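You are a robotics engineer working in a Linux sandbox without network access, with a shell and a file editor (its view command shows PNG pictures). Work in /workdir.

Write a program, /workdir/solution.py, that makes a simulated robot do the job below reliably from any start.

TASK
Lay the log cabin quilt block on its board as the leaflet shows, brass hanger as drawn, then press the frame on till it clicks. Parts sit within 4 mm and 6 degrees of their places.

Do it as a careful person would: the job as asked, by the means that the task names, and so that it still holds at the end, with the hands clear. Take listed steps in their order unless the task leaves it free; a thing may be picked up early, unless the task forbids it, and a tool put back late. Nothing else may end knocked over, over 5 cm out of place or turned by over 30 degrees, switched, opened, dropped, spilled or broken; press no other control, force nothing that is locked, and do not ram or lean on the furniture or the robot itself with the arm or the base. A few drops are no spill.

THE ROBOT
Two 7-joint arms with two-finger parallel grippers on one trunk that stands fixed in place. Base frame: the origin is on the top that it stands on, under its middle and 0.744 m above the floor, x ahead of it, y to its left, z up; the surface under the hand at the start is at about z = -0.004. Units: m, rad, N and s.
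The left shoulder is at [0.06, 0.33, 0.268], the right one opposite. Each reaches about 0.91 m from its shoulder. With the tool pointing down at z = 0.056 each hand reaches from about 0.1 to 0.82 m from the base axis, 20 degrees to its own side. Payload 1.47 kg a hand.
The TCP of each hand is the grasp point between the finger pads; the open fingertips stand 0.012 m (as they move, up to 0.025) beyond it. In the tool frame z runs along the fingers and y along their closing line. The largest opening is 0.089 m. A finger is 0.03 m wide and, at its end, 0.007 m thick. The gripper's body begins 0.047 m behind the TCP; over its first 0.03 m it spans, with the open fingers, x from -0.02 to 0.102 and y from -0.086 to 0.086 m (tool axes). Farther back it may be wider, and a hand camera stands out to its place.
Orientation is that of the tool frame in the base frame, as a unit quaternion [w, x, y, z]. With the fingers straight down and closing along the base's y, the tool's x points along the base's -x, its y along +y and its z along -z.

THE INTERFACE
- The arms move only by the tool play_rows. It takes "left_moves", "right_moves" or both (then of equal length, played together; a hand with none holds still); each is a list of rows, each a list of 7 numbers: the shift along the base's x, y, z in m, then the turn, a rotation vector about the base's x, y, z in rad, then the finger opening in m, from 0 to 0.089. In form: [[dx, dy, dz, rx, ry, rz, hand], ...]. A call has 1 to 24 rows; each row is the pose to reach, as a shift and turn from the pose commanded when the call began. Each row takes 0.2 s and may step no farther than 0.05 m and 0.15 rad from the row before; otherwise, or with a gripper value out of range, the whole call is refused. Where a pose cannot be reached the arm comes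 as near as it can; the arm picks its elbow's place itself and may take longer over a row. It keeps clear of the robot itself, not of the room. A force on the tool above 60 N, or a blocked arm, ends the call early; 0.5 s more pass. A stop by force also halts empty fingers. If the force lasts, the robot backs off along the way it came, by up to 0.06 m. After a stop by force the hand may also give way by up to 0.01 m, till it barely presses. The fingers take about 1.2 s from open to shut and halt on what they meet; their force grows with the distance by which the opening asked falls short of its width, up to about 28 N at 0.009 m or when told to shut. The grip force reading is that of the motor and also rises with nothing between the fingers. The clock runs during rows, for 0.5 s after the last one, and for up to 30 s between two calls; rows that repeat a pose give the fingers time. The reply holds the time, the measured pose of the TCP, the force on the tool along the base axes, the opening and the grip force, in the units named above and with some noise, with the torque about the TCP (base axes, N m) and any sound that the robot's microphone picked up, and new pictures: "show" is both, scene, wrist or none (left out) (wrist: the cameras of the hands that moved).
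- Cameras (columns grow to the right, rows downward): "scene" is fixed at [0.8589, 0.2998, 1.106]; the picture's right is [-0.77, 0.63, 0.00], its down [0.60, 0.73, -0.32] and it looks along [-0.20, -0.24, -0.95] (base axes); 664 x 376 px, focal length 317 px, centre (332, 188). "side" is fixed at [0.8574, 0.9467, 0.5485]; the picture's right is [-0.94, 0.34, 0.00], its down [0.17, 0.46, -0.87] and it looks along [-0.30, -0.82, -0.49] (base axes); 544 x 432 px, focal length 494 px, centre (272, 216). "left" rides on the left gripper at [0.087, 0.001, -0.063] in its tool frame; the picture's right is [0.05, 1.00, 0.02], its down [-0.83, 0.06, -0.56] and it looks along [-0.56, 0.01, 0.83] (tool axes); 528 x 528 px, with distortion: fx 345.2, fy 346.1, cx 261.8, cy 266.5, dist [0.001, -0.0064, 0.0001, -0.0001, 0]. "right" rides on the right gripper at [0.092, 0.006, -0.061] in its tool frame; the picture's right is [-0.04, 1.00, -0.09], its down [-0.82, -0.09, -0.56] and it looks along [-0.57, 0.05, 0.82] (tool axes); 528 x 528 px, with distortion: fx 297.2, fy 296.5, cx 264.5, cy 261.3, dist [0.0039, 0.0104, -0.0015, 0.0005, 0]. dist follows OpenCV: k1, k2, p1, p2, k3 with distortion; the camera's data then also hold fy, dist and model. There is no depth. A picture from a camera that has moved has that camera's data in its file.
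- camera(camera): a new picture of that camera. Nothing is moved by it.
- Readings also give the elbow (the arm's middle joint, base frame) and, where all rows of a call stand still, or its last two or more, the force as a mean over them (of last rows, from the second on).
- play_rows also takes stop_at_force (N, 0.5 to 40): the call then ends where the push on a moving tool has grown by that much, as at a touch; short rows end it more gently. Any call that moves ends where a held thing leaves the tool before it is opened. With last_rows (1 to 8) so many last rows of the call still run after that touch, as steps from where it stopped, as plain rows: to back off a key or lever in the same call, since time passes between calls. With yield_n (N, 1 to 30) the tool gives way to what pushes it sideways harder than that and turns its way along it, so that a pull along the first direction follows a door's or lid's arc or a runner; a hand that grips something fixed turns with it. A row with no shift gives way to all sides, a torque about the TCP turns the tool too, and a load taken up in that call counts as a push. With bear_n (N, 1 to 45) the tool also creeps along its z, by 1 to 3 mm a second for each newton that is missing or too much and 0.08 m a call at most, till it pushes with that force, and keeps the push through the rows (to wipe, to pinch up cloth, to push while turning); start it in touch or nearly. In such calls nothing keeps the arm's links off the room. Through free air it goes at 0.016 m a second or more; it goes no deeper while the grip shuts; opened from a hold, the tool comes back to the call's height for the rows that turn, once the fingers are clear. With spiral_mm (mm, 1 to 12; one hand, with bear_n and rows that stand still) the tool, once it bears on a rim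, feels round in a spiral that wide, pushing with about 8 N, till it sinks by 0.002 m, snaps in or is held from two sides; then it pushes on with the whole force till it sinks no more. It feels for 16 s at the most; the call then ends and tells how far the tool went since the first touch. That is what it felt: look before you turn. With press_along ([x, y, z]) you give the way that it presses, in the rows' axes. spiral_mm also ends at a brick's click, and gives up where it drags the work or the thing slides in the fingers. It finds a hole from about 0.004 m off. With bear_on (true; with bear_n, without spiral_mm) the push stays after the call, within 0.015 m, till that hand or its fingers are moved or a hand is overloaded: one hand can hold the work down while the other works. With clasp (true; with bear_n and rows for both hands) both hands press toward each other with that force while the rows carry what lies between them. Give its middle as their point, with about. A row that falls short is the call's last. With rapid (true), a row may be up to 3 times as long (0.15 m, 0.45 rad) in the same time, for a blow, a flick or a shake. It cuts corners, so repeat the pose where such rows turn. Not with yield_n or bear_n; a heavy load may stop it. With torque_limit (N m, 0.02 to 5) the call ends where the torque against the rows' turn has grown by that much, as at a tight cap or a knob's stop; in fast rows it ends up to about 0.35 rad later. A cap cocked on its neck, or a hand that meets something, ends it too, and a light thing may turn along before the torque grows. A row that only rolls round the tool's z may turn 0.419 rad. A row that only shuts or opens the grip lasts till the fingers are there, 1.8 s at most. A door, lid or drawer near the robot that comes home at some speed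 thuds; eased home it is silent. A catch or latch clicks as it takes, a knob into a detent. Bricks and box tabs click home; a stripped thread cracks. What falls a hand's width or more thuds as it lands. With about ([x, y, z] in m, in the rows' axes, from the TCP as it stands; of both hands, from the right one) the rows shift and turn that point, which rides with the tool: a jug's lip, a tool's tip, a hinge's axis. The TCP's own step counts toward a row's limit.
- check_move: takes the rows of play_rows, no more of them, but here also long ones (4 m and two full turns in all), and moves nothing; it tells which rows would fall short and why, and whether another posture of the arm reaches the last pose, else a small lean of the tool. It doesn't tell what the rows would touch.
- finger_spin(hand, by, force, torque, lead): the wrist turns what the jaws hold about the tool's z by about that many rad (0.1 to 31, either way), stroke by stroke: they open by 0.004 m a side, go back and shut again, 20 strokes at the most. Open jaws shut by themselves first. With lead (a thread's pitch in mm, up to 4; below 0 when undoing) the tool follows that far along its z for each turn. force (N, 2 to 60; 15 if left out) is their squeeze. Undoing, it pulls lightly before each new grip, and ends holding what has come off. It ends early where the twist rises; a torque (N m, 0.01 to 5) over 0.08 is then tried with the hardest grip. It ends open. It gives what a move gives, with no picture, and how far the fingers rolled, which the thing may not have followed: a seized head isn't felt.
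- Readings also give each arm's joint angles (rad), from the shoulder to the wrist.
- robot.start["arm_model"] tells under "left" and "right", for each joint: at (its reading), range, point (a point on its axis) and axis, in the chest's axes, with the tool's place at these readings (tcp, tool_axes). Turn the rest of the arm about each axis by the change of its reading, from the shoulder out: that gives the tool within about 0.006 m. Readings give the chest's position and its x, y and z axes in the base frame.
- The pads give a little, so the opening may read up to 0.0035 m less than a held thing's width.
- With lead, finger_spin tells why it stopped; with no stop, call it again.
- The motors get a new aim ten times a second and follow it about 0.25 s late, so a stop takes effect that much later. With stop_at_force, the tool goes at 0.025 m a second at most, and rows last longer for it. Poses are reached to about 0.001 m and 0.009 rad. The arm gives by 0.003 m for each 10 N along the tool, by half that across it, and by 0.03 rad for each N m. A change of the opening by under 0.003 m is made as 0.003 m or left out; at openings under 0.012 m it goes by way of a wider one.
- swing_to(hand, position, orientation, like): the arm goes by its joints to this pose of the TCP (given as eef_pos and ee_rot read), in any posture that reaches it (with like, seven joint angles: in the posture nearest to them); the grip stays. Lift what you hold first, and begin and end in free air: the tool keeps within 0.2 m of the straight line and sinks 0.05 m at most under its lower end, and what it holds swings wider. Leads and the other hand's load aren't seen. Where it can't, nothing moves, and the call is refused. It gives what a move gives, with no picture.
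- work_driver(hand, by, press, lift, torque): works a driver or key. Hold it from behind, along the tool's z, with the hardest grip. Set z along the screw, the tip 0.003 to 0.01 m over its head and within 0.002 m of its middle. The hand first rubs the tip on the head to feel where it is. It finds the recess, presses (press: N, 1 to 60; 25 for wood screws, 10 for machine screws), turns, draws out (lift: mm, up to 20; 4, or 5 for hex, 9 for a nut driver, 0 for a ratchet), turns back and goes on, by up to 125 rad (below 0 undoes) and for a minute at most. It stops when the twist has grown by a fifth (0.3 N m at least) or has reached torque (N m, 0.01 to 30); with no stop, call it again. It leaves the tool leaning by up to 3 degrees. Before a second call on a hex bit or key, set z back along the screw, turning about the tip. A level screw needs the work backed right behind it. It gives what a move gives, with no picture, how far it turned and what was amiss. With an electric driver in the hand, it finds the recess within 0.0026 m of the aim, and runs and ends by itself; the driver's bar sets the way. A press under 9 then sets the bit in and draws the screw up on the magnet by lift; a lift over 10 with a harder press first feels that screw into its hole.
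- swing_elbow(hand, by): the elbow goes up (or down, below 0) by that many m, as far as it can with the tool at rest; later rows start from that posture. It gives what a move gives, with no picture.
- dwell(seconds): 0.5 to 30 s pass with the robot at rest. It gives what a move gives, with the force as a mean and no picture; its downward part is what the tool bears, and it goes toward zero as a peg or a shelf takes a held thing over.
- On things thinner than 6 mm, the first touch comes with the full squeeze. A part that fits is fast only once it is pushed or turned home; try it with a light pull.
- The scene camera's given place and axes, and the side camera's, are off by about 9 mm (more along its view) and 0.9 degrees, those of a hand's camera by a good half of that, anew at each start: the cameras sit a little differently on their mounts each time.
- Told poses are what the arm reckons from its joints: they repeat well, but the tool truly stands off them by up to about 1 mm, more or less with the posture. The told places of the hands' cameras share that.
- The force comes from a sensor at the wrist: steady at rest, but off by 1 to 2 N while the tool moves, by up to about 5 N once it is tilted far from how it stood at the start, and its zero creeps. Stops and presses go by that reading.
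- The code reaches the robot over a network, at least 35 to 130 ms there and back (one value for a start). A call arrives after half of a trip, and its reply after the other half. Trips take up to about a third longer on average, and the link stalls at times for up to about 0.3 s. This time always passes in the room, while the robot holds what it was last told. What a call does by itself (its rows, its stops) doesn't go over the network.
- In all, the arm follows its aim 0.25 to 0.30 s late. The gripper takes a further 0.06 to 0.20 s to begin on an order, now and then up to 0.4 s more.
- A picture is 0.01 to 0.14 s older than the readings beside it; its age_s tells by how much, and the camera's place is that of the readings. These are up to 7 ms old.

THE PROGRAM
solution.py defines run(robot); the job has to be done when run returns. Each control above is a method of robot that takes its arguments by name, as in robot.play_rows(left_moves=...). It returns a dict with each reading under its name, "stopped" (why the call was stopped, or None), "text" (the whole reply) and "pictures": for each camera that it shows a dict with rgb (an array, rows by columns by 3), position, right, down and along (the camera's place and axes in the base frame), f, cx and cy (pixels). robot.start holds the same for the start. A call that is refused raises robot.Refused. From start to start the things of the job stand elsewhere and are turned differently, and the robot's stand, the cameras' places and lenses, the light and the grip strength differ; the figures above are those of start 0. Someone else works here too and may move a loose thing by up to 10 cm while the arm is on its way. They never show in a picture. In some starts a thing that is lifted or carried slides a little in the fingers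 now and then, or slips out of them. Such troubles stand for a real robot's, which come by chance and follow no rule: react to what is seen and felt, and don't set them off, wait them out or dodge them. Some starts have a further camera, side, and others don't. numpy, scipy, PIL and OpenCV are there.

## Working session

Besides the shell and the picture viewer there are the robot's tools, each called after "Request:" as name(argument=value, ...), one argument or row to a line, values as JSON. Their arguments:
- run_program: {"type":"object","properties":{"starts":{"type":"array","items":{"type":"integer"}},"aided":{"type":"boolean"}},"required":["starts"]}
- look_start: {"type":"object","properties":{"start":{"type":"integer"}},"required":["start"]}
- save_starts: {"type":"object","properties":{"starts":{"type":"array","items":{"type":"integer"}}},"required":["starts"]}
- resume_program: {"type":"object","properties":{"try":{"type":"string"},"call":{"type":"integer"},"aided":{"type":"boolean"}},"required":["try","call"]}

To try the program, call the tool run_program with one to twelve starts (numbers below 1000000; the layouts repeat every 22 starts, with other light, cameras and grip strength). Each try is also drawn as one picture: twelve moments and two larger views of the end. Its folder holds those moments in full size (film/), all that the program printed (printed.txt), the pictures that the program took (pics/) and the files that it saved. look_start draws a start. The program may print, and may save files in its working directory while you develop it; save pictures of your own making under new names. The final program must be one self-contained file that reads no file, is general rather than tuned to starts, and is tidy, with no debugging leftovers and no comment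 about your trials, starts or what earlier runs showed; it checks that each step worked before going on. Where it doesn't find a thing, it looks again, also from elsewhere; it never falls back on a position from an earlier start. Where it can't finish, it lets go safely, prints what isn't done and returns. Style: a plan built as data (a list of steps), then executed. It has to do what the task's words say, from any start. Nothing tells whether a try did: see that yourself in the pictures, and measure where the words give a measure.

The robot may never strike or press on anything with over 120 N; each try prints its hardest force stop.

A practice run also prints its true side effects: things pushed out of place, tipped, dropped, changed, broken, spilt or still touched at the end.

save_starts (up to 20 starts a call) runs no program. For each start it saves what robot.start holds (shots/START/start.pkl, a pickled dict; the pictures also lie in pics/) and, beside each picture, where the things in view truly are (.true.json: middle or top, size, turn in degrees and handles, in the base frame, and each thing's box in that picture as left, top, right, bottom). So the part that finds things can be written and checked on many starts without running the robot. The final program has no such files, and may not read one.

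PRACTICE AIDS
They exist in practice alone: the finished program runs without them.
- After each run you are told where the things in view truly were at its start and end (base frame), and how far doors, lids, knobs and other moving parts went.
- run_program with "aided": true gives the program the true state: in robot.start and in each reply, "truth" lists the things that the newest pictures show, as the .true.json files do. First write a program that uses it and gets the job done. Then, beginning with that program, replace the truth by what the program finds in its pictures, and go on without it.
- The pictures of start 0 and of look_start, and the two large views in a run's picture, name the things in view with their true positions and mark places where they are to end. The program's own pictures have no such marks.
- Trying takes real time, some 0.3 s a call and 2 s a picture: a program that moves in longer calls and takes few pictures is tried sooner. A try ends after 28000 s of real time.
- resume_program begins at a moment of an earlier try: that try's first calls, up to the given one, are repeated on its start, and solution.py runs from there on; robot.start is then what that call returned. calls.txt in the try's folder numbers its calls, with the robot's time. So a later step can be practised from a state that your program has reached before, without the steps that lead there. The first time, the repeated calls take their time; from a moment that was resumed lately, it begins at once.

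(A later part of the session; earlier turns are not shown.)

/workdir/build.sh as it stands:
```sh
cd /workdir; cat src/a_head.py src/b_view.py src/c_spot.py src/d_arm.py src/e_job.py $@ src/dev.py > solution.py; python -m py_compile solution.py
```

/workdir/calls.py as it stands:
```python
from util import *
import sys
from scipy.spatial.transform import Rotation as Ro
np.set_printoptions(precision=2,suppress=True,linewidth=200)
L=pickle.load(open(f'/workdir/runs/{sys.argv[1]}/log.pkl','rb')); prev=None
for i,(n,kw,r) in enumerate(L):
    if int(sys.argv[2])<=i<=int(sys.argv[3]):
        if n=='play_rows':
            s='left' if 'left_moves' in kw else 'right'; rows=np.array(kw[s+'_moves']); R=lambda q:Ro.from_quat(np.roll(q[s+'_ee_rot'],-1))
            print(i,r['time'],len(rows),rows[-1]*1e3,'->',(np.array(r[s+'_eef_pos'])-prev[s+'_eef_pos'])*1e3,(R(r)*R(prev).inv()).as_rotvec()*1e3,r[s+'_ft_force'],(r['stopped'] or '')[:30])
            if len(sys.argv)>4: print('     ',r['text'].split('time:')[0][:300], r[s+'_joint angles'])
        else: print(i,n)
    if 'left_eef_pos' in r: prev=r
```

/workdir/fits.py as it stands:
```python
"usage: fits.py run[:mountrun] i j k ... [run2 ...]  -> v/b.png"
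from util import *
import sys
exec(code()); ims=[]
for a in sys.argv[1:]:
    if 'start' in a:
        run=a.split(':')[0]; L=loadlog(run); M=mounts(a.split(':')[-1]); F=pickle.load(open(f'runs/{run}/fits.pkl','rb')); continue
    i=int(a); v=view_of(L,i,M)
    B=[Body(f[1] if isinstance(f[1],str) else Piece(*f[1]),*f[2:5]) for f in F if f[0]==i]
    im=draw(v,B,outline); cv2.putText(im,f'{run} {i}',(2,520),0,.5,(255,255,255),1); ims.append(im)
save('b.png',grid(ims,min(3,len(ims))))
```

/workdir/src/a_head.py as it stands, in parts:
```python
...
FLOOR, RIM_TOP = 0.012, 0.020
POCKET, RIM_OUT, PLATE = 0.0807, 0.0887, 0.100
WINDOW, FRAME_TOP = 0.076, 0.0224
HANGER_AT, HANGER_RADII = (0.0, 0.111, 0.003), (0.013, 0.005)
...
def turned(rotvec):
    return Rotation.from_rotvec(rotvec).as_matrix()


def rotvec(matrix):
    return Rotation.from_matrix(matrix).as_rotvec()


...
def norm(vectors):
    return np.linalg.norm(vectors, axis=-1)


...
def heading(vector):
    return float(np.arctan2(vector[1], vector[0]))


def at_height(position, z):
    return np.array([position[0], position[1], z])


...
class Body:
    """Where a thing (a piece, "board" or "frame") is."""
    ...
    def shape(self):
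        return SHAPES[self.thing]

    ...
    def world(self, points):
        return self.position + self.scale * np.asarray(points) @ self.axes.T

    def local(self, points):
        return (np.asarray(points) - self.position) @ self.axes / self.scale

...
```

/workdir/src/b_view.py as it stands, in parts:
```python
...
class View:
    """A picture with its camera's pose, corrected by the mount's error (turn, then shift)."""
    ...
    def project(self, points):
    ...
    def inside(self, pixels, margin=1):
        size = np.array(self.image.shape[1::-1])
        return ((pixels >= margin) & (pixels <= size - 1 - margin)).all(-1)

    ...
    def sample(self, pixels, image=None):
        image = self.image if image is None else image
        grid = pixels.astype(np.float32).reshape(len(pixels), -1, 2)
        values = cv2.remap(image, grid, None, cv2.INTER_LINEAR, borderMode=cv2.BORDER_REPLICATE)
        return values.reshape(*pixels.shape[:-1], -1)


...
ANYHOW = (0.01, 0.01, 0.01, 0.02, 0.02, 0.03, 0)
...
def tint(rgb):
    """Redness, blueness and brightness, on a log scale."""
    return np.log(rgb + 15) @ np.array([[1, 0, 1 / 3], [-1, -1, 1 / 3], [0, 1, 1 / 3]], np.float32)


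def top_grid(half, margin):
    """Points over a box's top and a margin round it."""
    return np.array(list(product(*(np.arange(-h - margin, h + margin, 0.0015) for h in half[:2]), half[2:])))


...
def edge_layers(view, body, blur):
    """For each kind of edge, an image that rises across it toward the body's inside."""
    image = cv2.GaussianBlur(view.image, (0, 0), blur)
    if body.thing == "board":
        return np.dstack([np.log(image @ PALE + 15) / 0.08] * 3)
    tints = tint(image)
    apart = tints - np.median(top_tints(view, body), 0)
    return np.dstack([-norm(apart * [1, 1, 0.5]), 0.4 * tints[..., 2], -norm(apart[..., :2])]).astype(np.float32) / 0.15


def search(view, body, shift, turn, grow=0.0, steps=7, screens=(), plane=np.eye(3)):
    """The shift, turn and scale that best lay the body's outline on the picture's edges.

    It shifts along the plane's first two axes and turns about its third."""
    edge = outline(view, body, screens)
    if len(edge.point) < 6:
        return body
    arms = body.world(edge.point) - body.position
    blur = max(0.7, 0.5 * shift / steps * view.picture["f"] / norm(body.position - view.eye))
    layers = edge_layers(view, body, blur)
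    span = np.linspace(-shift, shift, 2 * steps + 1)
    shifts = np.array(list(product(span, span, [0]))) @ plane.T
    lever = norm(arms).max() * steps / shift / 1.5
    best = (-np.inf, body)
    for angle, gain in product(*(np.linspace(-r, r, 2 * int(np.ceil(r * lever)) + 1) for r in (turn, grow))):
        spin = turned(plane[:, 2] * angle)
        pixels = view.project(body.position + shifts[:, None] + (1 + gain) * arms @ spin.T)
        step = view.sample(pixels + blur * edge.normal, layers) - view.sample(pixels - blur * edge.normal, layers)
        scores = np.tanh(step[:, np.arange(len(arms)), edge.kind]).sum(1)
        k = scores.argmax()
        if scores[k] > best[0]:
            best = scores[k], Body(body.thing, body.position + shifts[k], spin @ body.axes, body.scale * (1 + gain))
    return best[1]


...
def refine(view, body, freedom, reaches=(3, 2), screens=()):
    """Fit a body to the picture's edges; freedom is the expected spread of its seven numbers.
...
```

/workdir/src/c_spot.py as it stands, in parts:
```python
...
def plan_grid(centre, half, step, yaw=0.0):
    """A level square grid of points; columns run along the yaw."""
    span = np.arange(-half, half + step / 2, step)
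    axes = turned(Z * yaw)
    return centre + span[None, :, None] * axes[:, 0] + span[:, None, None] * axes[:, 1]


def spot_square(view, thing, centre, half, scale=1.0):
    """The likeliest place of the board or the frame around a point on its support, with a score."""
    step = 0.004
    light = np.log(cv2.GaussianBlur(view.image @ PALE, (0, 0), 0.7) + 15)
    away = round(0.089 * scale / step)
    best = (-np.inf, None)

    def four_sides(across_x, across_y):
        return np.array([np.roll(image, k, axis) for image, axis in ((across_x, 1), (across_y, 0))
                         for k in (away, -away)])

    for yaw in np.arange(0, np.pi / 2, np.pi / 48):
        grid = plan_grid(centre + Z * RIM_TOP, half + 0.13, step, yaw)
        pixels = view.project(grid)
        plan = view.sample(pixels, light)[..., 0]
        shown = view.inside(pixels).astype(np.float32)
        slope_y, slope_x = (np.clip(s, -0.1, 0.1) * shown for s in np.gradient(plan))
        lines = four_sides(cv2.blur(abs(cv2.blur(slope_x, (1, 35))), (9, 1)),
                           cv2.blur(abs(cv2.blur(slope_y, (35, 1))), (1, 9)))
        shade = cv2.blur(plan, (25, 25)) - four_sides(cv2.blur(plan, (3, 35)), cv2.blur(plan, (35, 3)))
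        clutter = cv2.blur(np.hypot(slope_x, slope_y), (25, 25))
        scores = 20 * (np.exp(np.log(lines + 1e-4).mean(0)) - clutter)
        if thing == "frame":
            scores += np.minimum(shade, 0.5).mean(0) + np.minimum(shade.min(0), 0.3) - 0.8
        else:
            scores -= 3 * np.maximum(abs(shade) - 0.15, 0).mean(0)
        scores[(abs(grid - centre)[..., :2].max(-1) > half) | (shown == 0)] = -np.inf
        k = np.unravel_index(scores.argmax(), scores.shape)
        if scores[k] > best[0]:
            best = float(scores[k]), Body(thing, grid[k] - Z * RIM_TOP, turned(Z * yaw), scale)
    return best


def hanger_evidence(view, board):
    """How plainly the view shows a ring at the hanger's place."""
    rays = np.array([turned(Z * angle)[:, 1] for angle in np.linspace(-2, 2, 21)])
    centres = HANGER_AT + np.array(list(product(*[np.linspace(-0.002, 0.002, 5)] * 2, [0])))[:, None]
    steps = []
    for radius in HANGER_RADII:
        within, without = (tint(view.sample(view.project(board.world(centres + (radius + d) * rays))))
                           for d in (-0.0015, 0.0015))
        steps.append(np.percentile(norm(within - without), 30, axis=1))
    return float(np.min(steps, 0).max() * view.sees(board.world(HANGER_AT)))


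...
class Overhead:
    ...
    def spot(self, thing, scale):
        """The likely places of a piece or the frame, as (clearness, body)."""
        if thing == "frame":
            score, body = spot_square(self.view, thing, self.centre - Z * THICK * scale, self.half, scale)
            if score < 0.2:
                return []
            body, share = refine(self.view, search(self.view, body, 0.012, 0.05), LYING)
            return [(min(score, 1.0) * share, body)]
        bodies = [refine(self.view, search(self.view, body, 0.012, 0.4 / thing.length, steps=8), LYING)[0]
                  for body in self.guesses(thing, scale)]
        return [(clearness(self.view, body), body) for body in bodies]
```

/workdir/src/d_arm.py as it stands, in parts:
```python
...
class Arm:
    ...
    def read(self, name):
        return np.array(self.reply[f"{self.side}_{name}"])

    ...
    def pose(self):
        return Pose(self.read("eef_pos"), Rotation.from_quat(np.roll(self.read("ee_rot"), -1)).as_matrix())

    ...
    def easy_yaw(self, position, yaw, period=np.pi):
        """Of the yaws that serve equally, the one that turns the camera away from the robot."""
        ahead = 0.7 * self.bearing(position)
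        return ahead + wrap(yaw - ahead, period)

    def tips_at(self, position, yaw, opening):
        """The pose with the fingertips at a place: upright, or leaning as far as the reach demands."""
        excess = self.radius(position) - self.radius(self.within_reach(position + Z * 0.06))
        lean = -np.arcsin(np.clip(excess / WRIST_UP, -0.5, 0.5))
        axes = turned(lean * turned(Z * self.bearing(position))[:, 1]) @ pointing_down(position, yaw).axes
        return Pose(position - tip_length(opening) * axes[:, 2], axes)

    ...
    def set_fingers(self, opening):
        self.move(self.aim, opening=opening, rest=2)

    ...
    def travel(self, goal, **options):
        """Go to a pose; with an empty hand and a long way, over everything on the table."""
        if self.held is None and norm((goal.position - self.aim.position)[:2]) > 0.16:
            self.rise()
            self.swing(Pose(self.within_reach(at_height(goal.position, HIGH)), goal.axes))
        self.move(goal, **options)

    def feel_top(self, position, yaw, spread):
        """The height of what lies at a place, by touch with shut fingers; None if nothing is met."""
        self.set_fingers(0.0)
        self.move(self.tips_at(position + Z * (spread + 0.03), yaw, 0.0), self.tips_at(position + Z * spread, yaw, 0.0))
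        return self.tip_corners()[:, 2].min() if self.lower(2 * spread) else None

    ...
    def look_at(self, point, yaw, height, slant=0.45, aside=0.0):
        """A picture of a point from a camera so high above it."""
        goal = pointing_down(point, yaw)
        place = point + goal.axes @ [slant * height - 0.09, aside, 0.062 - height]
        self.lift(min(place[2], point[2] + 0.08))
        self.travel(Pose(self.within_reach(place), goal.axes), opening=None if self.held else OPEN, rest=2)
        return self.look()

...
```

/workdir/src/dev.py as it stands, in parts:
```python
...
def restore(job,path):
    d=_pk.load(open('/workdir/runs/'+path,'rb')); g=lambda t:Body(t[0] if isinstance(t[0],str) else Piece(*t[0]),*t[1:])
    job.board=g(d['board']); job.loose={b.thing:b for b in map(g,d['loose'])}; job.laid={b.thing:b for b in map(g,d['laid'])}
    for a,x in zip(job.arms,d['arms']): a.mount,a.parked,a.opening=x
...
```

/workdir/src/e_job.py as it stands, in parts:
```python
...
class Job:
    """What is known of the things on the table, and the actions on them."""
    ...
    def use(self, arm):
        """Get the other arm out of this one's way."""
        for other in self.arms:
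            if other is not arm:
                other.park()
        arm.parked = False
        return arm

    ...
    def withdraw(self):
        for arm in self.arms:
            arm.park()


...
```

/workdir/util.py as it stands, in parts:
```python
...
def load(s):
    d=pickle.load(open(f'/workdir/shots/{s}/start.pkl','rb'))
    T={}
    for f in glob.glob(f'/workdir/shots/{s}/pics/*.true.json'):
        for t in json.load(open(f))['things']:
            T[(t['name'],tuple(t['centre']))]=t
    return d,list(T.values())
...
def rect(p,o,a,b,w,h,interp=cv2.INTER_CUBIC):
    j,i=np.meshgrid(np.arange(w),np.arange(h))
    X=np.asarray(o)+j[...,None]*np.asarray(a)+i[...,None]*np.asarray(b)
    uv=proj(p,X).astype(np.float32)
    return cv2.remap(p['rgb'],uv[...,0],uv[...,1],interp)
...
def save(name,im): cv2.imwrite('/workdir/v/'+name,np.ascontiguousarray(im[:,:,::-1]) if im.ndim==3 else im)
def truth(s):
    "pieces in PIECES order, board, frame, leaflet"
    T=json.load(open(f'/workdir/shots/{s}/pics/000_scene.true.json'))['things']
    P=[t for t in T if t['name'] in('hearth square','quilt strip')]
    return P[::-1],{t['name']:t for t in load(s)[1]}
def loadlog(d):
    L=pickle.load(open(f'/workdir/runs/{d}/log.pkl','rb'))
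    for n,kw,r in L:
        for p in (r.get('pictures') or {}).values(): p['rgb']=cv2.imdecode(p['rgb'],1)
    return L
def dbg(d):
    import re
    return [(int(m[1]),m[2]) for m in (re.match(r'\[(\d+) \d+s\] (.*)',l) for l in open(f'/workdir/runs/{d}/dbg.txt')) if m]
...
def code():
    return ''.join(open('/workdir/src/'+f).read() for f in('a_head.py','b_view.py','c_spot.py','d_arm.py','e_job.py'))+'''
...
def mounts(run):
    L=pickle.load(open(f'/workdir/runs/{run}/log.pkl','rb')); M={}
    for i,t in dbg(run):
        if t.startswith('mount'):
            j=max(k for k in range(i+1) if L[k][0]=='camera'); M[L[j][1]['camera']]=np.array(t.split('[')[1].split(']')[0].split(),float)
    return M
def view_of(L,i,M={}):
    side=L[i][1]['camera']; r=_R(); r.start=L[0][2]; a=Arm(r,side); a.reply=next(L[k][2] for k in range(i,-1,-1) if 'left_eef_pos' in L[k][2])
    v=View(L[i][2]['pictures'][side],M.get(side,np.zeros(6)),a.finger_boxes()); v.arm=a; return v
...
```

View /workdir/v/b.png

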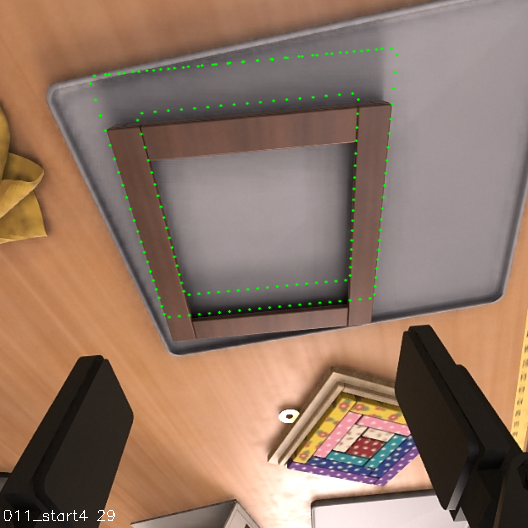

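View /workdir/v/a.png

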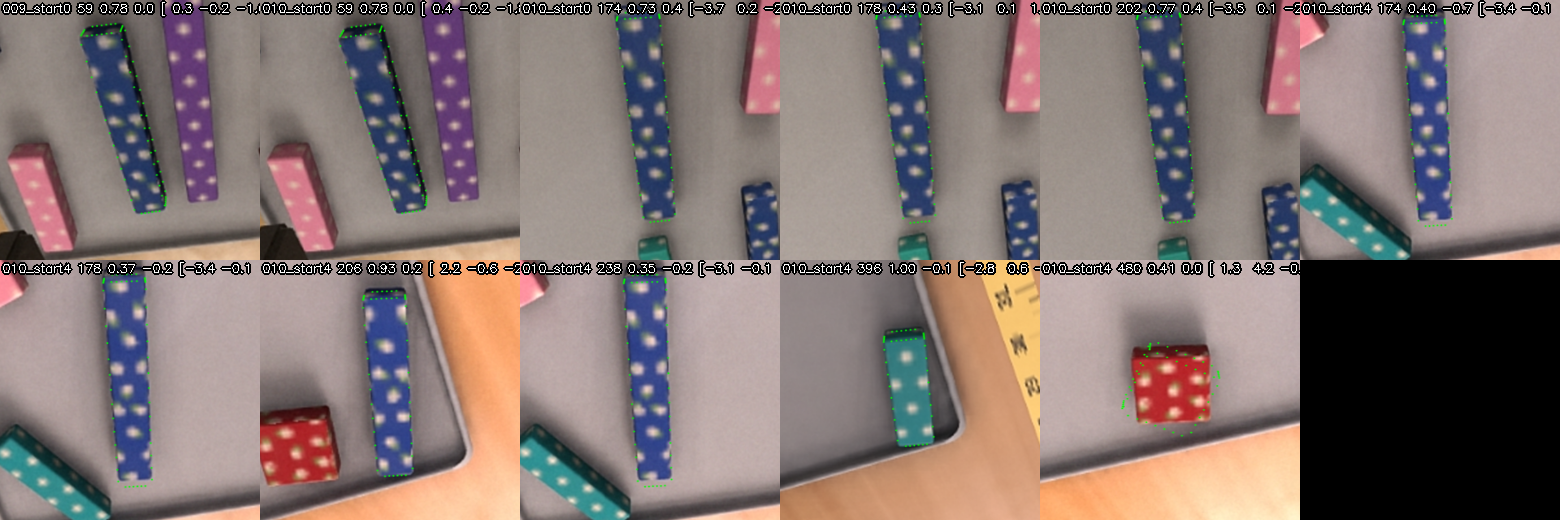

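```bash
cd /workdir && python - <<'EOF'
s=open('src/b_view.py').read()
old=s[s.index("    return np.dstack([-norm(apart"):s.index("def search(")]
s=s.replace(old,'''    layers = np.dstack([-norm(apart * [1, 1, 0.5]), -0.4 * tints[..., 2], -norm(apart[..., :2])]) / 0.15
    dot = 2 * round(0.004 * view.picture["f"] / norm(body.position - view.eye)) + 1
    filled = cv2.morphologyEx(layers.astype(np.float32), cv2.MORPH_CLOSE,
                              cv2.getStructuringElement(cv2.MORPH_ELLIPSE, (dot, dot)))
    return filled * np.float32([1, -1, 1])


''')
open('src/b_view.py','w').write(s)
s=open('src/c_spot.py').read()
s=s.replace("0.4 / thing.length, steps=8","1.2 * thing.width / thing.length ** 1.5, steps=8")
open('src/c_spot.py','w').write(s)
EOF
python t_close.py runs/009* runs/010_start{0,4}; python - <<'EOF'
from util import *
exec(code())
T=[]
for s in range(42):
    d,_=load(s); F=truth(s)[1]['block frame']; sc=F['size'][0]/.2
    b=Body('frame',at_height(F['centre'],F['foot_top_z'][0]),turned(Z*np.radians(F['yaw'])),sc)
    v=View(d['pictures']['left']); pts=b.world(np.concatenate([c+top_grid(h,-.008) for c,h in b.shape.boxes])); px=v.project(pts); m=v.inside(px)&(px[:,1]<330)
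    if m.mean()>.3:
        pi=v.project(b.world(top_grid(np.array([.05,.05,0]),0))); mi=v.inside(pi)&(pi[:,1]<330)
        if mi.any(): T.append(np.r_[np.median(tint(v.sample(px[m])),0),np.median(tint(v.sample(pi[mi])),0)])
T=np.array(T); print(len(T)); print(np.percentile(T,[0,10,50,90,100],axis=0).round(2)); print(np.percentile(T[:,:3]-T[:,3:],[0,50,100],axis=0).round(2))
EOF
```

```text
purple 10 clear [0.99 0.99 1.  ] bad 0.0 rms [0.45 0.43 0.64] max [0.64 0.72 1.05]
yellow 8 clear [0.95 0.96 0.99] bad 0.0 rms [0.64 0.27 1.03] max [1.56 0.55 2.18]
blue 13 clear [0.78 0.8  0.87] bad 0.41 rms [0.69 0.24 1.12] max [2.24 0.56 2.55]
pink 9 clear [1. 1. 1.] bad 0.0 rms [0.49 0.62 1.47] max [0.85 1.06 2.2 ]
teal 9 clear [0.99 1.   1.  ] bad 0.0 rms [0.35 0.69 1.16] max [0.6  0.94 2.07]
cream 9 clear [0.92 0.93 1.  ] bad 0.03 rms [0.82 0.61 2.07] max [1.41 1.07 2.87]
red 6 clear [0.93 0.95 0.99] bad 0.08 rms [1.09 1.25 1.44] max [1.35 1.89 2.04]
3
30
[[ 0.1  -0.32  4.08 -0.09 -0.11  4.87]
 [ 0.19 -0.28  4.47 -0.03 -0.07  4.97]
 [ 0.25 -0.22  4.57  0.02 -0.03  5.09]
 [ 0.3  -0.13  4.74  0.08  0.01  5.23]
 [ 0.37 -0.08  4.85  0.1   0.07  5.36]]
[[ 0.18 -0.24 -0.9 ]
 [ 0.23 -0.18 -0.49]
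 [ 0.29 -0.13 -0.42]]
```

```bash
cd /workdir && python - <<'EOF'
s=open('src/c_spot.py').read()
old=s[s.index("def spot_square("):s.index("def hanger_evidence")]
s=s.replace(old,'''def spot_square(view, thing, centre, half, scale=1.0):
    """The likeliest place of the empty board or the frame around a point on its support, with a score."""
    step = 0.004

    def sides(image, away, width, other=None):
        """Means along the four sides of a square round each point."""
        bands = cv2.blur(image, (width, 35)), cv2.blur(image if other is None else other, (35, width))
        return np.array([np.roll(band, sign * round(away * scale / step), axis)
                         for band, axis in zip(bands, (1, 0)) for sign in (1, -1)])

    def as_board(plan):
        """Thin lines on all four sides of a plain middle of the same shade."""
        light = plan[..., 2] + 0.2 * (plan[..., 1] - plan[..., 0])
        slope_y, slope_x = np.clip(np.gradient(light), -0.1, 0.1)
        lines = sides(abs(cv2.blur(slope_x, (1, 15))), RIM_OUT, 9, abs(cv2.blur(slope_y, (15, 1))))
        shade = cv2.blur(light, (25, 25)) - sides(light, RIM_OUT, 3)
        clutter = cv2.blur(np.hypot(slope_x, slope_y), (25, 25))
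        return 20 * (np.exp(np.log(lines + 1e-4).mean(0)) - clutter) - 3 * np.maximum(abs(shade) - 0.15, 0).mean(0)

    def as_frame(plan):
        """Four like bars of dark wood that stand out both ways."""
        bars = sides(plan, BAR, 3)
        contrast = np.minimum([norm(bars - sides(plan, BAR + d, 3)) for d in (-0.02, 0.02)], 0.5)
        unlike = norm(bars - bars.mean(0)).max(0) + np.maximum(norm((bars.mean(0) - WALNUT) * [1, 1, 0.5]) - 0.15, 0)
        return 2 * (contrast.mean((0, 1)) + contrast.min((0, 1)) - unlike)

    tints = tint(cv2.GaussianBlur(view.image, (0, 0), 0.7))
    best = (-np.inf, None)
    for yaw in np.arange(0, np.pi / 2, np.pi / 48):
        grid = plan_grid(centre + Z * RIM_TOP, half + 0.13, step, yaw)
        pixels = view.project(grid)
        scores = (as_frame if thing == "frame" else as_board)(view.sample(pixels, tints))
        scores[(abs(grid - centre)[..., :2].max(-1) > half) | ~view.inside(pixels, 30)] = -np.inf
        k = np.unravel_index(scores.argmax(), scores.shape)
        if scores[k] > best[0]:
            best = float(scores[k]), Body(thing, grid[k] - Z * RIM_TOP, turned(Z * yaw), scale)
    return best


''')
open('src/c_spot.py','w').write(s)
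s=open('src/a_head.py').read()
s=s.replace("WINDOW, FRAME_TOP = 0.076, 0.0224","WINDOW, BAR, FRAME_TOP = 0.076, 0.088, 0.0224").replace("}\n\nX, Y, Z","}\nWALNUT = (0.25, -0.22, 4.55)\n\nX, Y, Z")
open('src/a_head.py','w').write(s)
EOF
cat > t_sq.py <<'EOF'
from util import *
import sys,time
exec(code())
for run in sys.argv[1:]:
    run=run.split('/')[-1]; L=loadlog(run); M=mounts(run); D=dbg(run); t0=time.time()
    m=[t for i,t in D if t.startswith('mount')][-1]; sc=float(m.split(']')[2].split()[0]); bp=np.array(m.split('[')[2].split(']')[0].split(),float)
    V=[view_of(L,i,M) for i in [k for k in range(40) if L[k][0]=='camera'][:6]]; F=truth(int(run.split('start')[1])%22)[1]['block frame']['centre']; o=[]
    for th,p in(('board',bp),('frame',F)):
        f=[spot_square(v,th,at_height(v.eye,0),.35,sc if th=='frame' else 1) for v in V]
        o+=[th,sorted([round(s,2) for s,b in f if norm((b.position-p)[:2])<.012])[::-1],round(max([s for s,b in f if norm((b.position-p)[:2])>=.012]),2)]
    print(run,*o,round(time.time()-t0))
EOF
python t_sq.py runs/009*; sh build.sh src/x_frame.py
```

```text
009_start0 board [1.23, 1.07] 0.66 frame [0.95] 0.75 4
009_start4 board [1.12, 0.96, 0.58] 0.26 frame [1.06, 1.03] 0.34 4
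009_start7 board [1.07, 1.03, 1.0, 0.98] 0.35 frame [1.0, 0.93] 0.46 4
```

Request:
resume_program(
  try="010_start4",
  call=505,
  aided=true,
)

```text
start 4: the program ran to its end; ended at 869 s after 58 calls; force stops 0; side effects: block frame is still touched; picture: runs/012_start4/film.png
truly, at the start (base frame, m): hearth square middle [0.614, -0.399, 0.008], turned 162.0 degrees; quilt strip middle [0.593, 0.54, 0.004], turned -170.0 degrees; quilt strip middle [0.521, -0.214, 0.008], turned 119.0 degrees; quilt strip middle [0.651, 0.257, 0.008], turned 77.0 degrees; quilt strip middle [0.449, -0.381, 0.008], turned -63.0 degrees; quilt strip middle [0.682, -0.257, 0.008], turned -126.0 degrees; quilt strip middle [0.456, -0.229, 0.008], turned 103.0 degrees; quilt strip middle [0.672, -0.389, 0.008], turned -111.0 degrees; quilt strip middle [0.508, -0.333, 0.008], turned 77.0 degrees; quilt strip middle [0.624, 0.414, 0.008], turned -96.0 degrees; quilt strip middle [0.617, -0.277, 0.008], turned -99.0 degrees; quilt strip middle [0.571, 0.321, 0.008], turned -97.0 degrees; quilt strip middle [0.569, -0.28, 0.008], turned -90.0 degrees; block frame middle [0.449, 0.341, 0.011], turned -96.0 degrees; leaflet middle [0.235, -0.33, 0.129], turned 99.0 degrees; backing board middle [0.514, 0.033, 0.006], turned 55.0 degrees
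truly, at the end (base frame, m): hearth square middle [0.527, 0.021, 0.016], turned -125.0 degrees; quilt strip middle [0.545, 0.046, 0.016], turned 146.0 degrees; quilt strip middle [0.508, 0.047, 0.016], turned -124.0 degrees; quilt strip middle [0.502, 0.002, 0.016], turned -34.0 degrees; quilt strip middle [0.552, 0.004, 0.016], turned 56.0 degrees; quilt strip middle [0.555, 0.062, 0.016], turned 146.0 degrees; quilt strip middle [0.492, 0.057, 0.016], turned -124.0 degrees; quilt strip middle [0.492, -0.014, 0.016], turned 146.0 degrees; quilt strip middle [0.568, -0.006, 0.016], turned 56.0 degrees; quilt strip middle [0.565, 0.078, 0.016], turned 146.0 degrees; quilt strip middle [0.476, 0.067, 0.016], turned -124.0 degrees; quilt strip middle [0.481, -0.03, 0.016], turned 146.0 degrees; quilt strip middle [0.584, -0.017, 0.016], turned -124.0 degrees; block frame middle [0.527, 0.022, 0.02], turned -124.0 degrees; backing board middle [0.518, 0.028, 0.006], turned 56.0 degrees; frame tray middle [0.499, 0.349, 0.002], turned 90.0 degrees
real 123 2 [-10.6   5.3  44.5] False 
[58 869s] TROUBLE the left arm didn't arrive (it fell short)
```

```bash
cd /workdir && cut -c1-220 runs/012_start4/dbg.txt
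```

```text
[31 829s]    close left 0.67 [0.4485 0.3394 0.0005] [-0.0009 -0.0011 -0.0005]
[34 836s] top -0.00010089021777290666 0.02602208479753556
[37 839s] hover 0.8340248962655602 [-0.0008  0.001   0.    ] 9.605439486395917e-05
[39 842s] False
[40 843s] gap 0.0233
[42 845s] held 1.0 [ 0.0008 -0.0002  0.0004] [-0.0021  0.0053 -0.0016]
[44 850s] held 1.0 [ 0.      0.0003 -0.0003] [ 0.0038 -0.0025  0.0008]
[46 853s] True [ 0.0004 -0.0005  0.0164] [ 0.04 -0.07  0.  ]
[51 857s] on 0.7811217510259919 [0.0008 0.     0.014 ] [ 0.0015  0.0006 -0.0012]
[54 863s] side [1. 0. 0.] 1.1909260089224272
[55 865s] 10 0.31318798722905494 [-2.2  1.2 10.2] False 
[56 866s] 25 0.11318787408073905 [-7.6  3.5 25.1] False 
[57 868s] 44 0.11420730988495262 [-10.6   5.3  44.5] False 
[58 869s] TROUBLE the left arm didn't arrive (it fell short)
```

```bash
cd /workdir && python calls.py 012_start4 53 58; python - <<'EOF'
from util import *
L=pickle.load(open('runs/012_start4/log.pkl','rb'))
print(L[58][2]['text'][:900]); print({k for n,kw,r in L for k in r})
print([i for i,(n,kw,r) in enumerate(L) if 'click' in r['text'] or 'sound' in r['text']])
EOF
python fits.py 012_start4:010_start4 31 44 51
```

```text
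53 861.3 4 [ 40.1   76.02 -85.29   0.     0.     0.92   0.  ] -> [ 40.6  75.8 -84.5] [-1.92  0.58  1.91] [0.0, -0.3, -0.1] 
54 863.1 8 [  0.   0. -30.   0.   0.   0.   0.] -> [ -0.7   0.2 -14.4] [ 0.58  1.91 -1.92] [-0.4, 0.1, 1.3] stopped in row 6 (left hand): 
55 864.7 5 [ 0.  0.  0.  0.  0. -0.  0.] -> [ 1.5 -0.4 -0.9] [ 0.75 -4.41  0.  ] [-2.2, 1.2, 10.2] 
56 866.3 5 [ 0.  0.  0.  0.  0. -0.  0.] -> [ 1.5 -0.8 -0.2] [ 0.    0.   -1.91] [-7.6, 3.5, 25.1] 
57 868.0 5 [0. 0. 0. 0. 0. 0. 0.] -> [ 4.2 -2.   0. ] [-1.75 -5.74  0.  ] [-10.6, 5.3, 44.5] 
58 868.8 1 [ 0.  0. 20.  0.  0. -0.  0.] -> [-1.9  1.1  0.2] [-5.6  -4.57  3.81] [3.4, -1.4, 11.3] 
time: 868.8
left_eef_pos: [0.5737, 0.0926, 0.0542]
left_ee_rot: [0.002, 0.957, -0.29, 0.008]
left_ft_force: [3.4, -1.4, 11.3]
left_torque: [-0.01, 0.06, 0.0]
left_finger_gap: 0.0
left_finger_force: 22.4
left_joint angles: [0.3, 0.536, 0.147, 1.848, -0.108, 0.75, -0.084]
left_elbow: [0.2429, 0.265, 0.4932]
right_eef_pos: [0.1387, -0.6812, 0.3806]
right_ee_rot: [0.0, 0.78, -0.625, 0.001]
right_ft_force: [0.8, -0.5, -0.2]
right_torque: [0.08, 0.13, 0.01]
right_finger_gap: 0.0888
right_finger_force: 0.0
right_joint angles: [-1.3, -0.384, -0.038, 1.983, -0.014, 1.541, 0.016]
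right_elbow: [0.0422, -0.2719, 0.559]
left joints allow a turn about the tool's z of: [3.491, -3.84]
chest position: [0.0001, -0.0001, 0.2682]
chest axes: [[1.0, 0.0, 0.0002], [0.0, 1.0, 0.0], [-0.0002, 0.0, 1.0]]
{'pictures', 'left_ee_rot', 'chest position', 'arm_model', 'right_finger_force', 'stopped', 'stopped in row 6 (left hand)', 'truth', "right joints allow a turn about the tool's z of", 'right_joint angles', 'left_joint angles', 'taken', 'right_eef_pos', 'time', 'right_ft_force', "left joints allow a turn about the tool's z of", 'left_ft_force', 'right_ee_rot', 'left_finger_force', 'text', 'stopped in row 5 (left hand)', 'stopped in row 7 (left hand)', 'left_eef_pos', 'right_torque', 'right_finger_gap', 'left_finger_gap', 'right_mean force', 'left_elbow', 'right_elbow', 'chest axes', 'left_mean force', 'left_torque'}
[]
```

View /workdir/v/b.png

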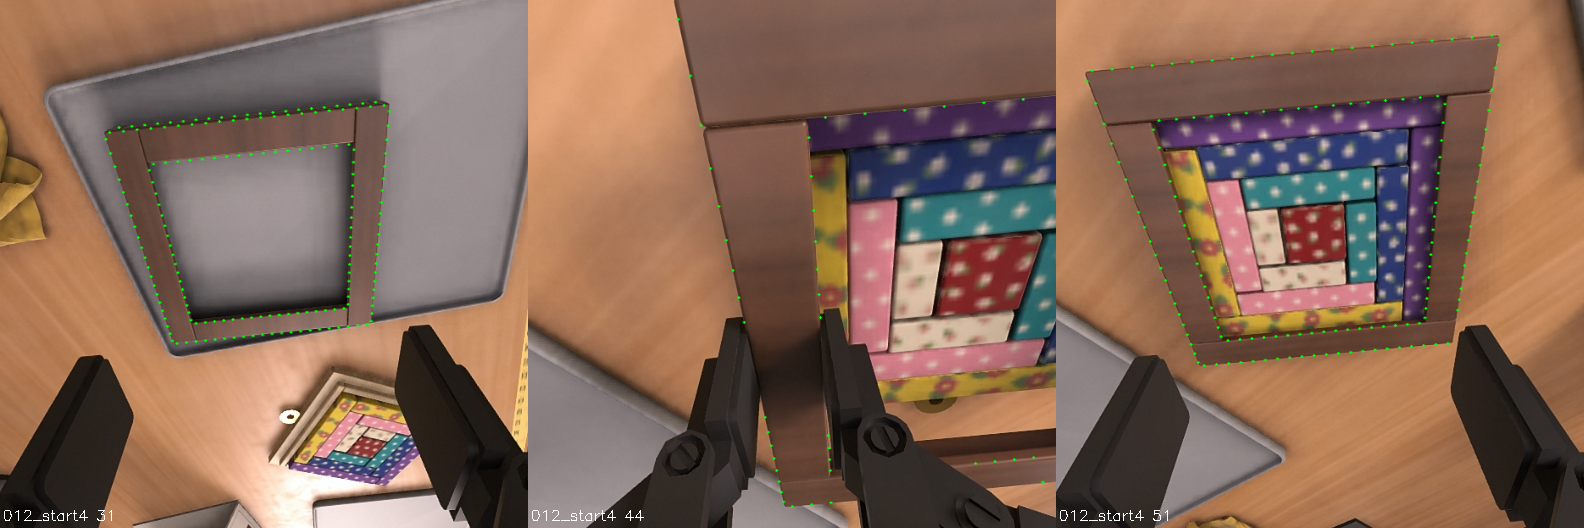

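```bash
cd /workdir; tail -9 runs/012_start4/calls.txt | cut -c1-120; cat > src/x_frame2.py <<'EOF'

def run(robot):
    job=Job(robot); restore(job,'010_start4/ck505.pkl'); s=job.scale
    arm=job.use(job.arms[0])
    def raw(dz,n,**k):
        arm.reply=robot.play_rows(left_moves=[[0,0,dz,0,0,0,0]]*n,**k); return arm.reply['text'].split('time:')[0][:200]+str([l for l in arm.reply['text'].split('\n') if 'lick' in l or 'sound' in l])
    for k,F in enumerate((0,15,30,44,0)):
        for n in (X,-X,Y,-Y):
            p=job.board.world(n*.088+Z*(FLOOR+FRAME_TOP)); y=arm.easy_yaw(p,heading(job.board.axes@n)+np.pi/2)
            top=arm.feel_top(p,y,.008); print('side',n,(top-p[2])*1e3)
            if F:
                p0=arm.pose.position; t=raw(0,8,bear_n=F); print('  ',F,(arm.pose.position-p0)*1e3,arm.read('ft_force'),t)
            raw(.045,2); arm.aim=arm.pose
        v=arm.look_at(job.board.position,arm.yaw,.22); fr=replace(job.board,thing='frame',position=job.board.position+Z*.012)
        f2,q=refine(v,search(v,fr,.015,.03),ANYHOW,(3,2)); print('on',q,job.board.local(f2.position),rotvec(job.board.axes.T@f2.axes),[t for t in robot.truth if t['name']=='block frame'][0]['foot_top_z'])
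        job.board=replace(job.board,position=at_height(f2.position,job.table),axes=turned(Z*f2.yaw))
    job.withdraw()
EOF
sh build.sh src/x_frame2.py
```

```text
555 857.3 s play_rows
556 857.4 s camera
557 859.9 s play_rows
558 861.3 s play_rows
559 863.1 s play_rows
560 864.7 s play_rows
561 866.3 s play_rows
562 868.0 s play_rows
563 868.8 s play_rows
```

Request:
resume_program(
  try="012_start4",
  call=555,
  aided=true,
)

```text
start 4: the program ran to its end; ended at 1038 s after 105 calls; force stops 0; side effects: none; picture: runs/013_start4/film.png
truly, at the start (base frame, m): hearth square middle [0.614, -0.399, 0.008], turned 162.0 degrees; quilt strip middle [0.593, 0.54, 0.004], turned -170.0 degrees; quilt strip middle [0.521, -0.214, 0.008], turned 119.0 degrees; quilt strip middle [0.651, 0.257, 0.008], turned 77.0 degrees; quilt strip middle [0.449, -0.381, 0.008], turned -63.0 degrees; quilt strip middle [0.682, -0.257, 0.008], turned -126.0 degrees; quilt strip middle [0.456, -0.229, 0.008], turned 103.0 degrees; quilt strip middle [0.672, -0.389, 0.008], turned -111.0 degrees; quilt strip middle [0.508, -0.333, 0.008], turned 77.0 degrees; quilt strip middle [0.624, 0.414, 0.008], turned -96.0 degrees; quilt strip middle [0.617, -0.277, 0.008], turned -99.0 degrees; quilt strip middle [0.571, 0.321, 0.008], turned -97.0 degrees; quilt strip middle [0.569, -0.28, 0.008], turned -90.0 degrees; block frame middle [0.449, 0.341, 0.011], turned -96.0 degrees; leaflet middle [0.235, -0.33, 0.129], turned 99.0 degrees; backing board middle [0.514, 0.033, 0.006], turned 55.0 degrees
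truly, at the end (base frame, m): hearth square middle [0.531, 0.018, 0.016], turned -125.0 degrees; quilt strip middle [0.549, 0.043, 0.016], turned 145.0 degrees; quilt strip middle [0.513, 0.044, 0.016], turned -124.0 degrees; quilt strip middle [0.506, 0.0, 0.016], turned -34.0 degrees; quilt strip middle [0.556, 0.002, 0.016], turned 56.0 degrees; quilt strip middle [0.559, 0.059, 0.016], turned 146.0 degrees; quilt strip middle [0.497, 0.054, 0.016], turned -124.0 degrees; quilt strip middle [0.496, -0.017, 0.016], turned 146.0 degrees; quilt strip middle [0.572, -0.008, 0.016], turned 56.0 degrees; quilt strip middle [0.57, 0.075, 0.016], turned 146.0 degrees; quilt strip middle [0.481, 0.065, 0.016], turned -124.0 degrees; quilt strip middle [0.485, -0.032, 0.016], turned 146.0 degrees; quilt strip middle [0.588, -0.019, 0.016], turned -124.0 degrees; block frame middle [0.531, 0.019, 0.02], turned -124.0 degrees; yellow t-shirt middle [0.189, 0.467, 0.028], its own corners (two of the hem, then the upper outer ends) [[0.267, 0.48, -0.002], [0.196, 0.464, -0.002], [0.13, 0.56, -0.003], [0.251, 0.396, -0.003]], the middle of its top edge [0.103, 0.48, 0.001], 20% lying open
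real 275  on 0.6221322537112012 [ 0.0004 -0.0016  0.0138] [-0.0076 -0.0015  0.0096] [0.009, 0.031]
```

```bash
cd /workdir && cut -c1-260 runs/013_start4/dbg.txt
```

```text
[3 863s] side [1. 0. 0.] 1.1909260089224272
[7 869s] side [-1. -0. -0.] 1.1802756642554473
[11 876s] side [0. 1. 0.] 1.3799917621212903
[15 883s] side [-0. -1. -0.] 0.9799917621212857
[18 886s] on 0.7674418604651163 [-0.0007 -0.0005  0.0136] [-0.0041 -0.0052  0.001 ] [0.009, 0.031]
[21 893s] side [1. 0. 0.] 0.9663406049820398
[22 896s]    15 [ 1.3 -0.5 -1. ] [-4.2  1.9 15.4] []
[26 902s] side [-1. -0. -0.] 1.266329585925277
[27 904s]    15 [ 0.5 -0.5 -1.3] [-2.1  1.7 13.2] []
[31 912s] side [0. 1. 0.] 1.2403730658176113
[32 914s]    15 [ 1.  -0.8 -1.2] [-4.2  3.1 15.6] []
[36 920s] side [-0. -1. -0.] 1.060305860994072
[37 922s]    15 [ 1.1 -0.9 -0.7] [-4.2  1.7 14.5] []
[40 926s] on 0.7674418604651163 [ 0.0013 -0.0042  0.014 ] [-0.0042  0.0022 -0.001 ] [0.009, 0.031]
[43 933s] side [1. 0. 0.] 1.275658753170171
[44 936s]    30 [ 3.1 -1.4 -1.3] [-8.7  4.4 30.7] []
[48 942s] side [-1. -0. -0.] 0.9711390831984128
[49 944s]    30 [ 3.6 -3.1 -0.7] [-4.8  4.4 29.7] []
[53 952s] side [0. 1. 0.] 1.0866010799620087
[54 954s]    30 [ 3.1 -2.3 -1.2] [-7.5  4.2 29.8] []
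[58 959s] side [-0. -1. -0.] 1.1530836797121609
[59 962s]    30 [ 4.  -2.7 -0.9] [-7.9  4.8 30.4] []
[62 964s] on 0.7674418604651163 [-0.0008 -0.0051  0.0136] [-0.005  -0.0045 -0.0032] [0.009, 0.031]
[65 972s] side [1. 0. 0.] 1.2386907261098985
[66 974s]    44 [ 5.8 -2.8 -1.4] [-10.6   5.5  43.6] []
[70 980s] side [-1. -0. -0.] 1.2342635875023515
[71 982s]    44 [ 5.2 -4.9 -1.2] [-7.8  7.7 43.6] []
[75 989s] side [0. 1. 0.] 1.081732011918933
[76 991s]    44 [ 5.  -2.8 -1.3] [-10.2   6.2  44.1] []
[80 998s] side [-0. -1. -0.] 0.879974767378916
[81 1000s]    44 [ 7.  -4.1 -1.1] [-11.2   6.8  44.6] []
[85 1004s] on 0.7674418604651163 [0.0009 0.0002 0.0137] [-0.0033 -0.0057 -0.0078] [0.009, 0.031]
[88 1012s] side [1. 0. 0.] 0.9663403393367735
[92 1017s] side [-1. -0. -0.] 1.080241987633547
[96 1024s] side [0. 1. 0.] 0.8805790249902974
[100 1030s] side [-0. -1. -0.] 0.986687849076049
[103 1032s] on 0.6221322537112012 [ 0.0004 -0.0016  0.0138] [-0.0076 -0.0015  0.0096] [0.009, 0.031]
```

```bash
cd /workdir && cat > src/x_frame2.py <<'EOF'

def run(robot):
    job=Job(robot); restore(job,'010_start4/ck505.pkl'); s=job.scale
    L,R=job.arms
    def raw(dz,n,**k):
        L.reply=R.reply=r=robot.play_rows(left_moves=[[0,0,dz,0,0,0,0]]*n,right_moves=[[0,0,dz,0,0,0,0]]*n,**k)
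        return [l for l in r['text'].split('\n') if not l.startswith(('left','right','chest','time'))]
    n=max((X,-X,Y,-Y),key=lambda n:(job.board.axes@n)[1])
    P=[job.board.world(k*n*.088+Z*(FLOOR+FRAME_TOP)) for k in(1,-1)]
    for a,p,y in zip((L,R),P,(.2,-.2)):
        a.parked=False; a.set_fingers(0); a.travel(a.tips_at(p+Z*.05,y,0))
    for F in (4,8,12,16,22,30,44,0):
        for a,p,y in zip((L,R),P,(.2,-.2)): print('side',(a.feel_top(p,y,.008)-p[2])*1e3)
        if F:
            p0=L.pose.position,R.pose.position; t=raw(0,8,bear_n=F); print('  ',F,(L.pose.position-p0[0])*1e3,L.read('ft_force'),(R.pose.position-p0[1])*1e3,R.read('ft_force'),t)
        print(raw(.045,2)); L.aim=L.pose; R.aim=R.pose
    job.withdraw()
EOF
sh build.sh src/x_frame2.py
```

```text
(no output)
```

Request:
resume_program(
  try="012_start4",
  call=555,
  aided=true,
)

```text
start 4: the program ran to its end; ended at 964 s after 72 calls; force stops 0; side effects: none; picture: runs/014_start4/film.png
truly, at the start (base frame, m): hearth square middle [0.614, -0.399, 0.008], turned 162.0 degrees; quilt strip middle [0.593, 0.54, 0.004], turned -170.0 degrees; quilt strip middle [0.521, -0.214, 0.008], turned 119.0 degrees; quilt strip middle [0.651, 0.257, 0.008], turned 77.0 degrees; quilt strip middle [0.449, -0.381, 0.008], turned -63.0 degrees; quilt strip middle [0.682, -0.257, 0.008], turned -126.0 degrees; quilt strip middle [0.456, -0.229, 0.008], turned 103.0 degrees; quilt strip middle [0.672, -0.389, 0.008], turned -111.0 degrees; quilt strip middle [0.508, -0.333, 0.008], turned 77.0 degrees; quilt strip middle [0.624, 0.414, 0.008], turned -96.0 degrees; quilt strip middle [0.617, -0.277, 0.008], turned -99.0 degrees; quilt strip middle [0.571, 0.321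, 0.008], turned -97.0 degrees; quilt strip middle [0.569, -0.28, 0.008], turned -90.0 degrees; block frame middle [0.449, 0.341, 0.011], turned -96.0 degrees; leaflet middle [0.235, -0.33, 0.129], turned 99.0 degrees; backing board middle [0.514, 0.033, 0.006], turned 55.0 degrees
truly, at the end (base frame, m): hearth square middle [0.534, 0.027, 0.016], turned -126.0 degrees; quilt strip middle [0.551, 0.051, 0.016], turned 145.0 degrees; quilt strip middle [0.515, 0.053, 0.016], turned -125.0 degrees; quilt strip middle [0.508, 0.008, 0.016], turned -35.0 degrees; quilt strip middle [0.558, 0.01, 0.016], turned 55.0 degrees; quilt strip middle [0.562, 0.067, 0.016], turned 145.0 degrees; quilt strip middle [0.499, 0.063, 0.016], turned -125.0 degrees; quilt strip middle [0.498, -0.008, 0.016], turned 145.0 degrees; quilt strip middle [0.575, -0.001, 0.016], turned 55.0 degrees; quilt strip middle [0.572, 0.083, 0.016], turned 145.0 degrees; quilt strip middle [0.483, 0.073, 0.016], turned -125.0 degrees; quilt strip middle [0.487, -0.024, 0.016], turned 145.0 degrees; quilt strip middle [0.59, -0.011, 0.016], turned -125.0 degrees; block frame middle [0.534, 0.027, 0.019], turned -125.0 degrees; yellow t-shirt middle [0.189, 0.467, 0.028], its own corners (two of the hem, then the upper outer ends) [[0.267, 0.48, -0.002], [0.196, 0.464, -0.002], [0.13, 0.56, -0.003], [0.251, 0.396, -0.003]], the middle of its top edge [0.103, 0.48, 0.001], 20% lying open
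real 196 944s] []
[64 948s] side 0.3397923199515568
[67 952s] side 0.2817853752709216
[68 953s] []
```

```bash
cd /workdir && cut -c1-360 runs/014_start4/dbg.txt
```

```text
[8 873s] side 1.050705501991135
[11 876s] side 1.3792758460875882
[12 879s]    4 [-0.1 -0.3 -0.9] [-2.3  1.   4.6] [ 0.4 -0.1 -1.1] [-0.3 -0.4  3.6] ['heard: snap']
[13 880s] []
[16 884s] side 0.23979231995155392
[19 887s] side 0.2792758460875844
[20 890s]    8 [ 1.2 -0.3 -0.2] [-2.8  1.4  8.4] [0.5 0.5 0.1] [-1.3 -2.1  8.4] []
[21 890s] []
[24 894s] side 0.25070550199113306
[27 898s] side 0.2792758460875844
[28 900s]    12 [ 1.9 -0.5 -0.2] [-2.4  2.6 11.2] [ 1.2  0.5 -0.3] [-1.8 -3.  10.3] []
[29 901s] []
[32 905s] side 0.3397923199515568
[35 909s] side 0.2792758460875844
[36 911s]    16 [ 2.6 -0.5 -0.3] [-4.6  3.7 16.2] [ 1.6  0.7 -0.3] [-3.4 -3.4 16.1] []
[37 912s] []
[40 916s] side 0.139792319951558
[43 919s] side 0.2792758460875844
[44 922s]    22 [ 3.9 -0.3 -0.1] [-5.9  4.5 22.2] [ 2.4  1.1 -0.3] [-5.6 -5.7 23.7] []
[45 923s] []
[48 926s] side 0.25070550199113306
[51 930s] side 0.2817853752709216
[52 932s]    30 [ 5.9 -0.2 -0.2] [-6.7  5.8 30.5] [ 3.8  1.7 -0.3] [-6.7 -6.7 29.9] []
[53 934s] []
[56 937s] side 0.23979231995155392
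[59 941s] side 0.16770521675537817
[60 943s]    44 [ 9.  -0.1 -0.1] [-10.8  10.   44.4] [ 6.5  2.2 -0.1] [ -9.1 -10.4  43.8] []
[61 944s] []
[64 948s] side 0.3397923199515568
[67 952s] side 0.2817853752709216
[68 953s] []
```

```bash
cd /workdir && python - <<'EOF'
from util import *
ims=[]
for s in (1,3,8,12,16,18,21,19):
    d,_=load(s); k=.0028
    o=np.array([.85,.75,0]) if s!=19 else np.array([.7,.45,0])
    im=rect(d['pictures']['scene'],o,[0,-k,0],[-k,0,0],500,330)
    for y,c in((.33,(0,255,0)),(-.33,(255,0,0))): cv2.circle(im,(int((o[1]-y)/k),int((o[0]-.06)/k)),int(.69/k),c,1)
    cv2.putText(im,str(s),(5,20),0,.7,(255,255,255),2); ims.append(im)
    print(s,[(t['name'][:4],t['centre'][:2],t['yaw']) for t in _ if t['name'] in('leaflet','strip tray')])
save('a.png',grid(ims,3))
for r in('010_start4','012_start4','013_start4'):
    L=pickle.load(open(f'runs/{r}/log.pkl','rb')); print([(i,x[2]['heard']) for i,x in enumerate(L) if 'heard' in x[2]])
print([(s,[(t['size'],t['tilt'],t['foot_top_z']) for t in truth(s)[0] if t['tilt']>2]) for s in range(42) if any(t['tilt']>2 for t in truth(s)[0])])
print([round(truth(s)[1]['block frame']['yaw']) for s in range(22)])
EOF
```

```text
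1 [('stri', [0.548, -0.239], 91.0), ('leaf', [0.226, -0.301], 86.0)]
3 [('leaf', [0.24, -0.147], 89.0)]
8 [('leaf', [0.235, -0.161], 86.0)]
12 [('leaf', [0.257, -0.185], 102.0), ('stri', [0.6, -0.148], 101.0)]
16 [('leaf', [0.232, 0.002], 73.0), ('stri', [0.537, -0.059], 79.0)]
18 [('stri', [0.524, -0.079], 91.0), ('leaf', [0.249, -0.178], 95.0)]
21 [('leaf', [0.253, -0.171], 86.0)]
19 [('leaf', [-0.077, -0.618], 88.0)]
[]
[]
[]
[(5, [([0.096, 0.019, 0.015], 19, [0.001, 0.028])]), (20, [([0.095, 0.019, 0.015], 14, [0.003, 0.029])]), (27, [([0.096, 0.019, 0.015], 19, [0.001, 0.028])])]
[-94, -91, -78, -80, -96, -96, 175, -88, -95, 87, -88, -93, -81, -82, -97, -83, 7, -87, -89, -86, -93, -86]
```

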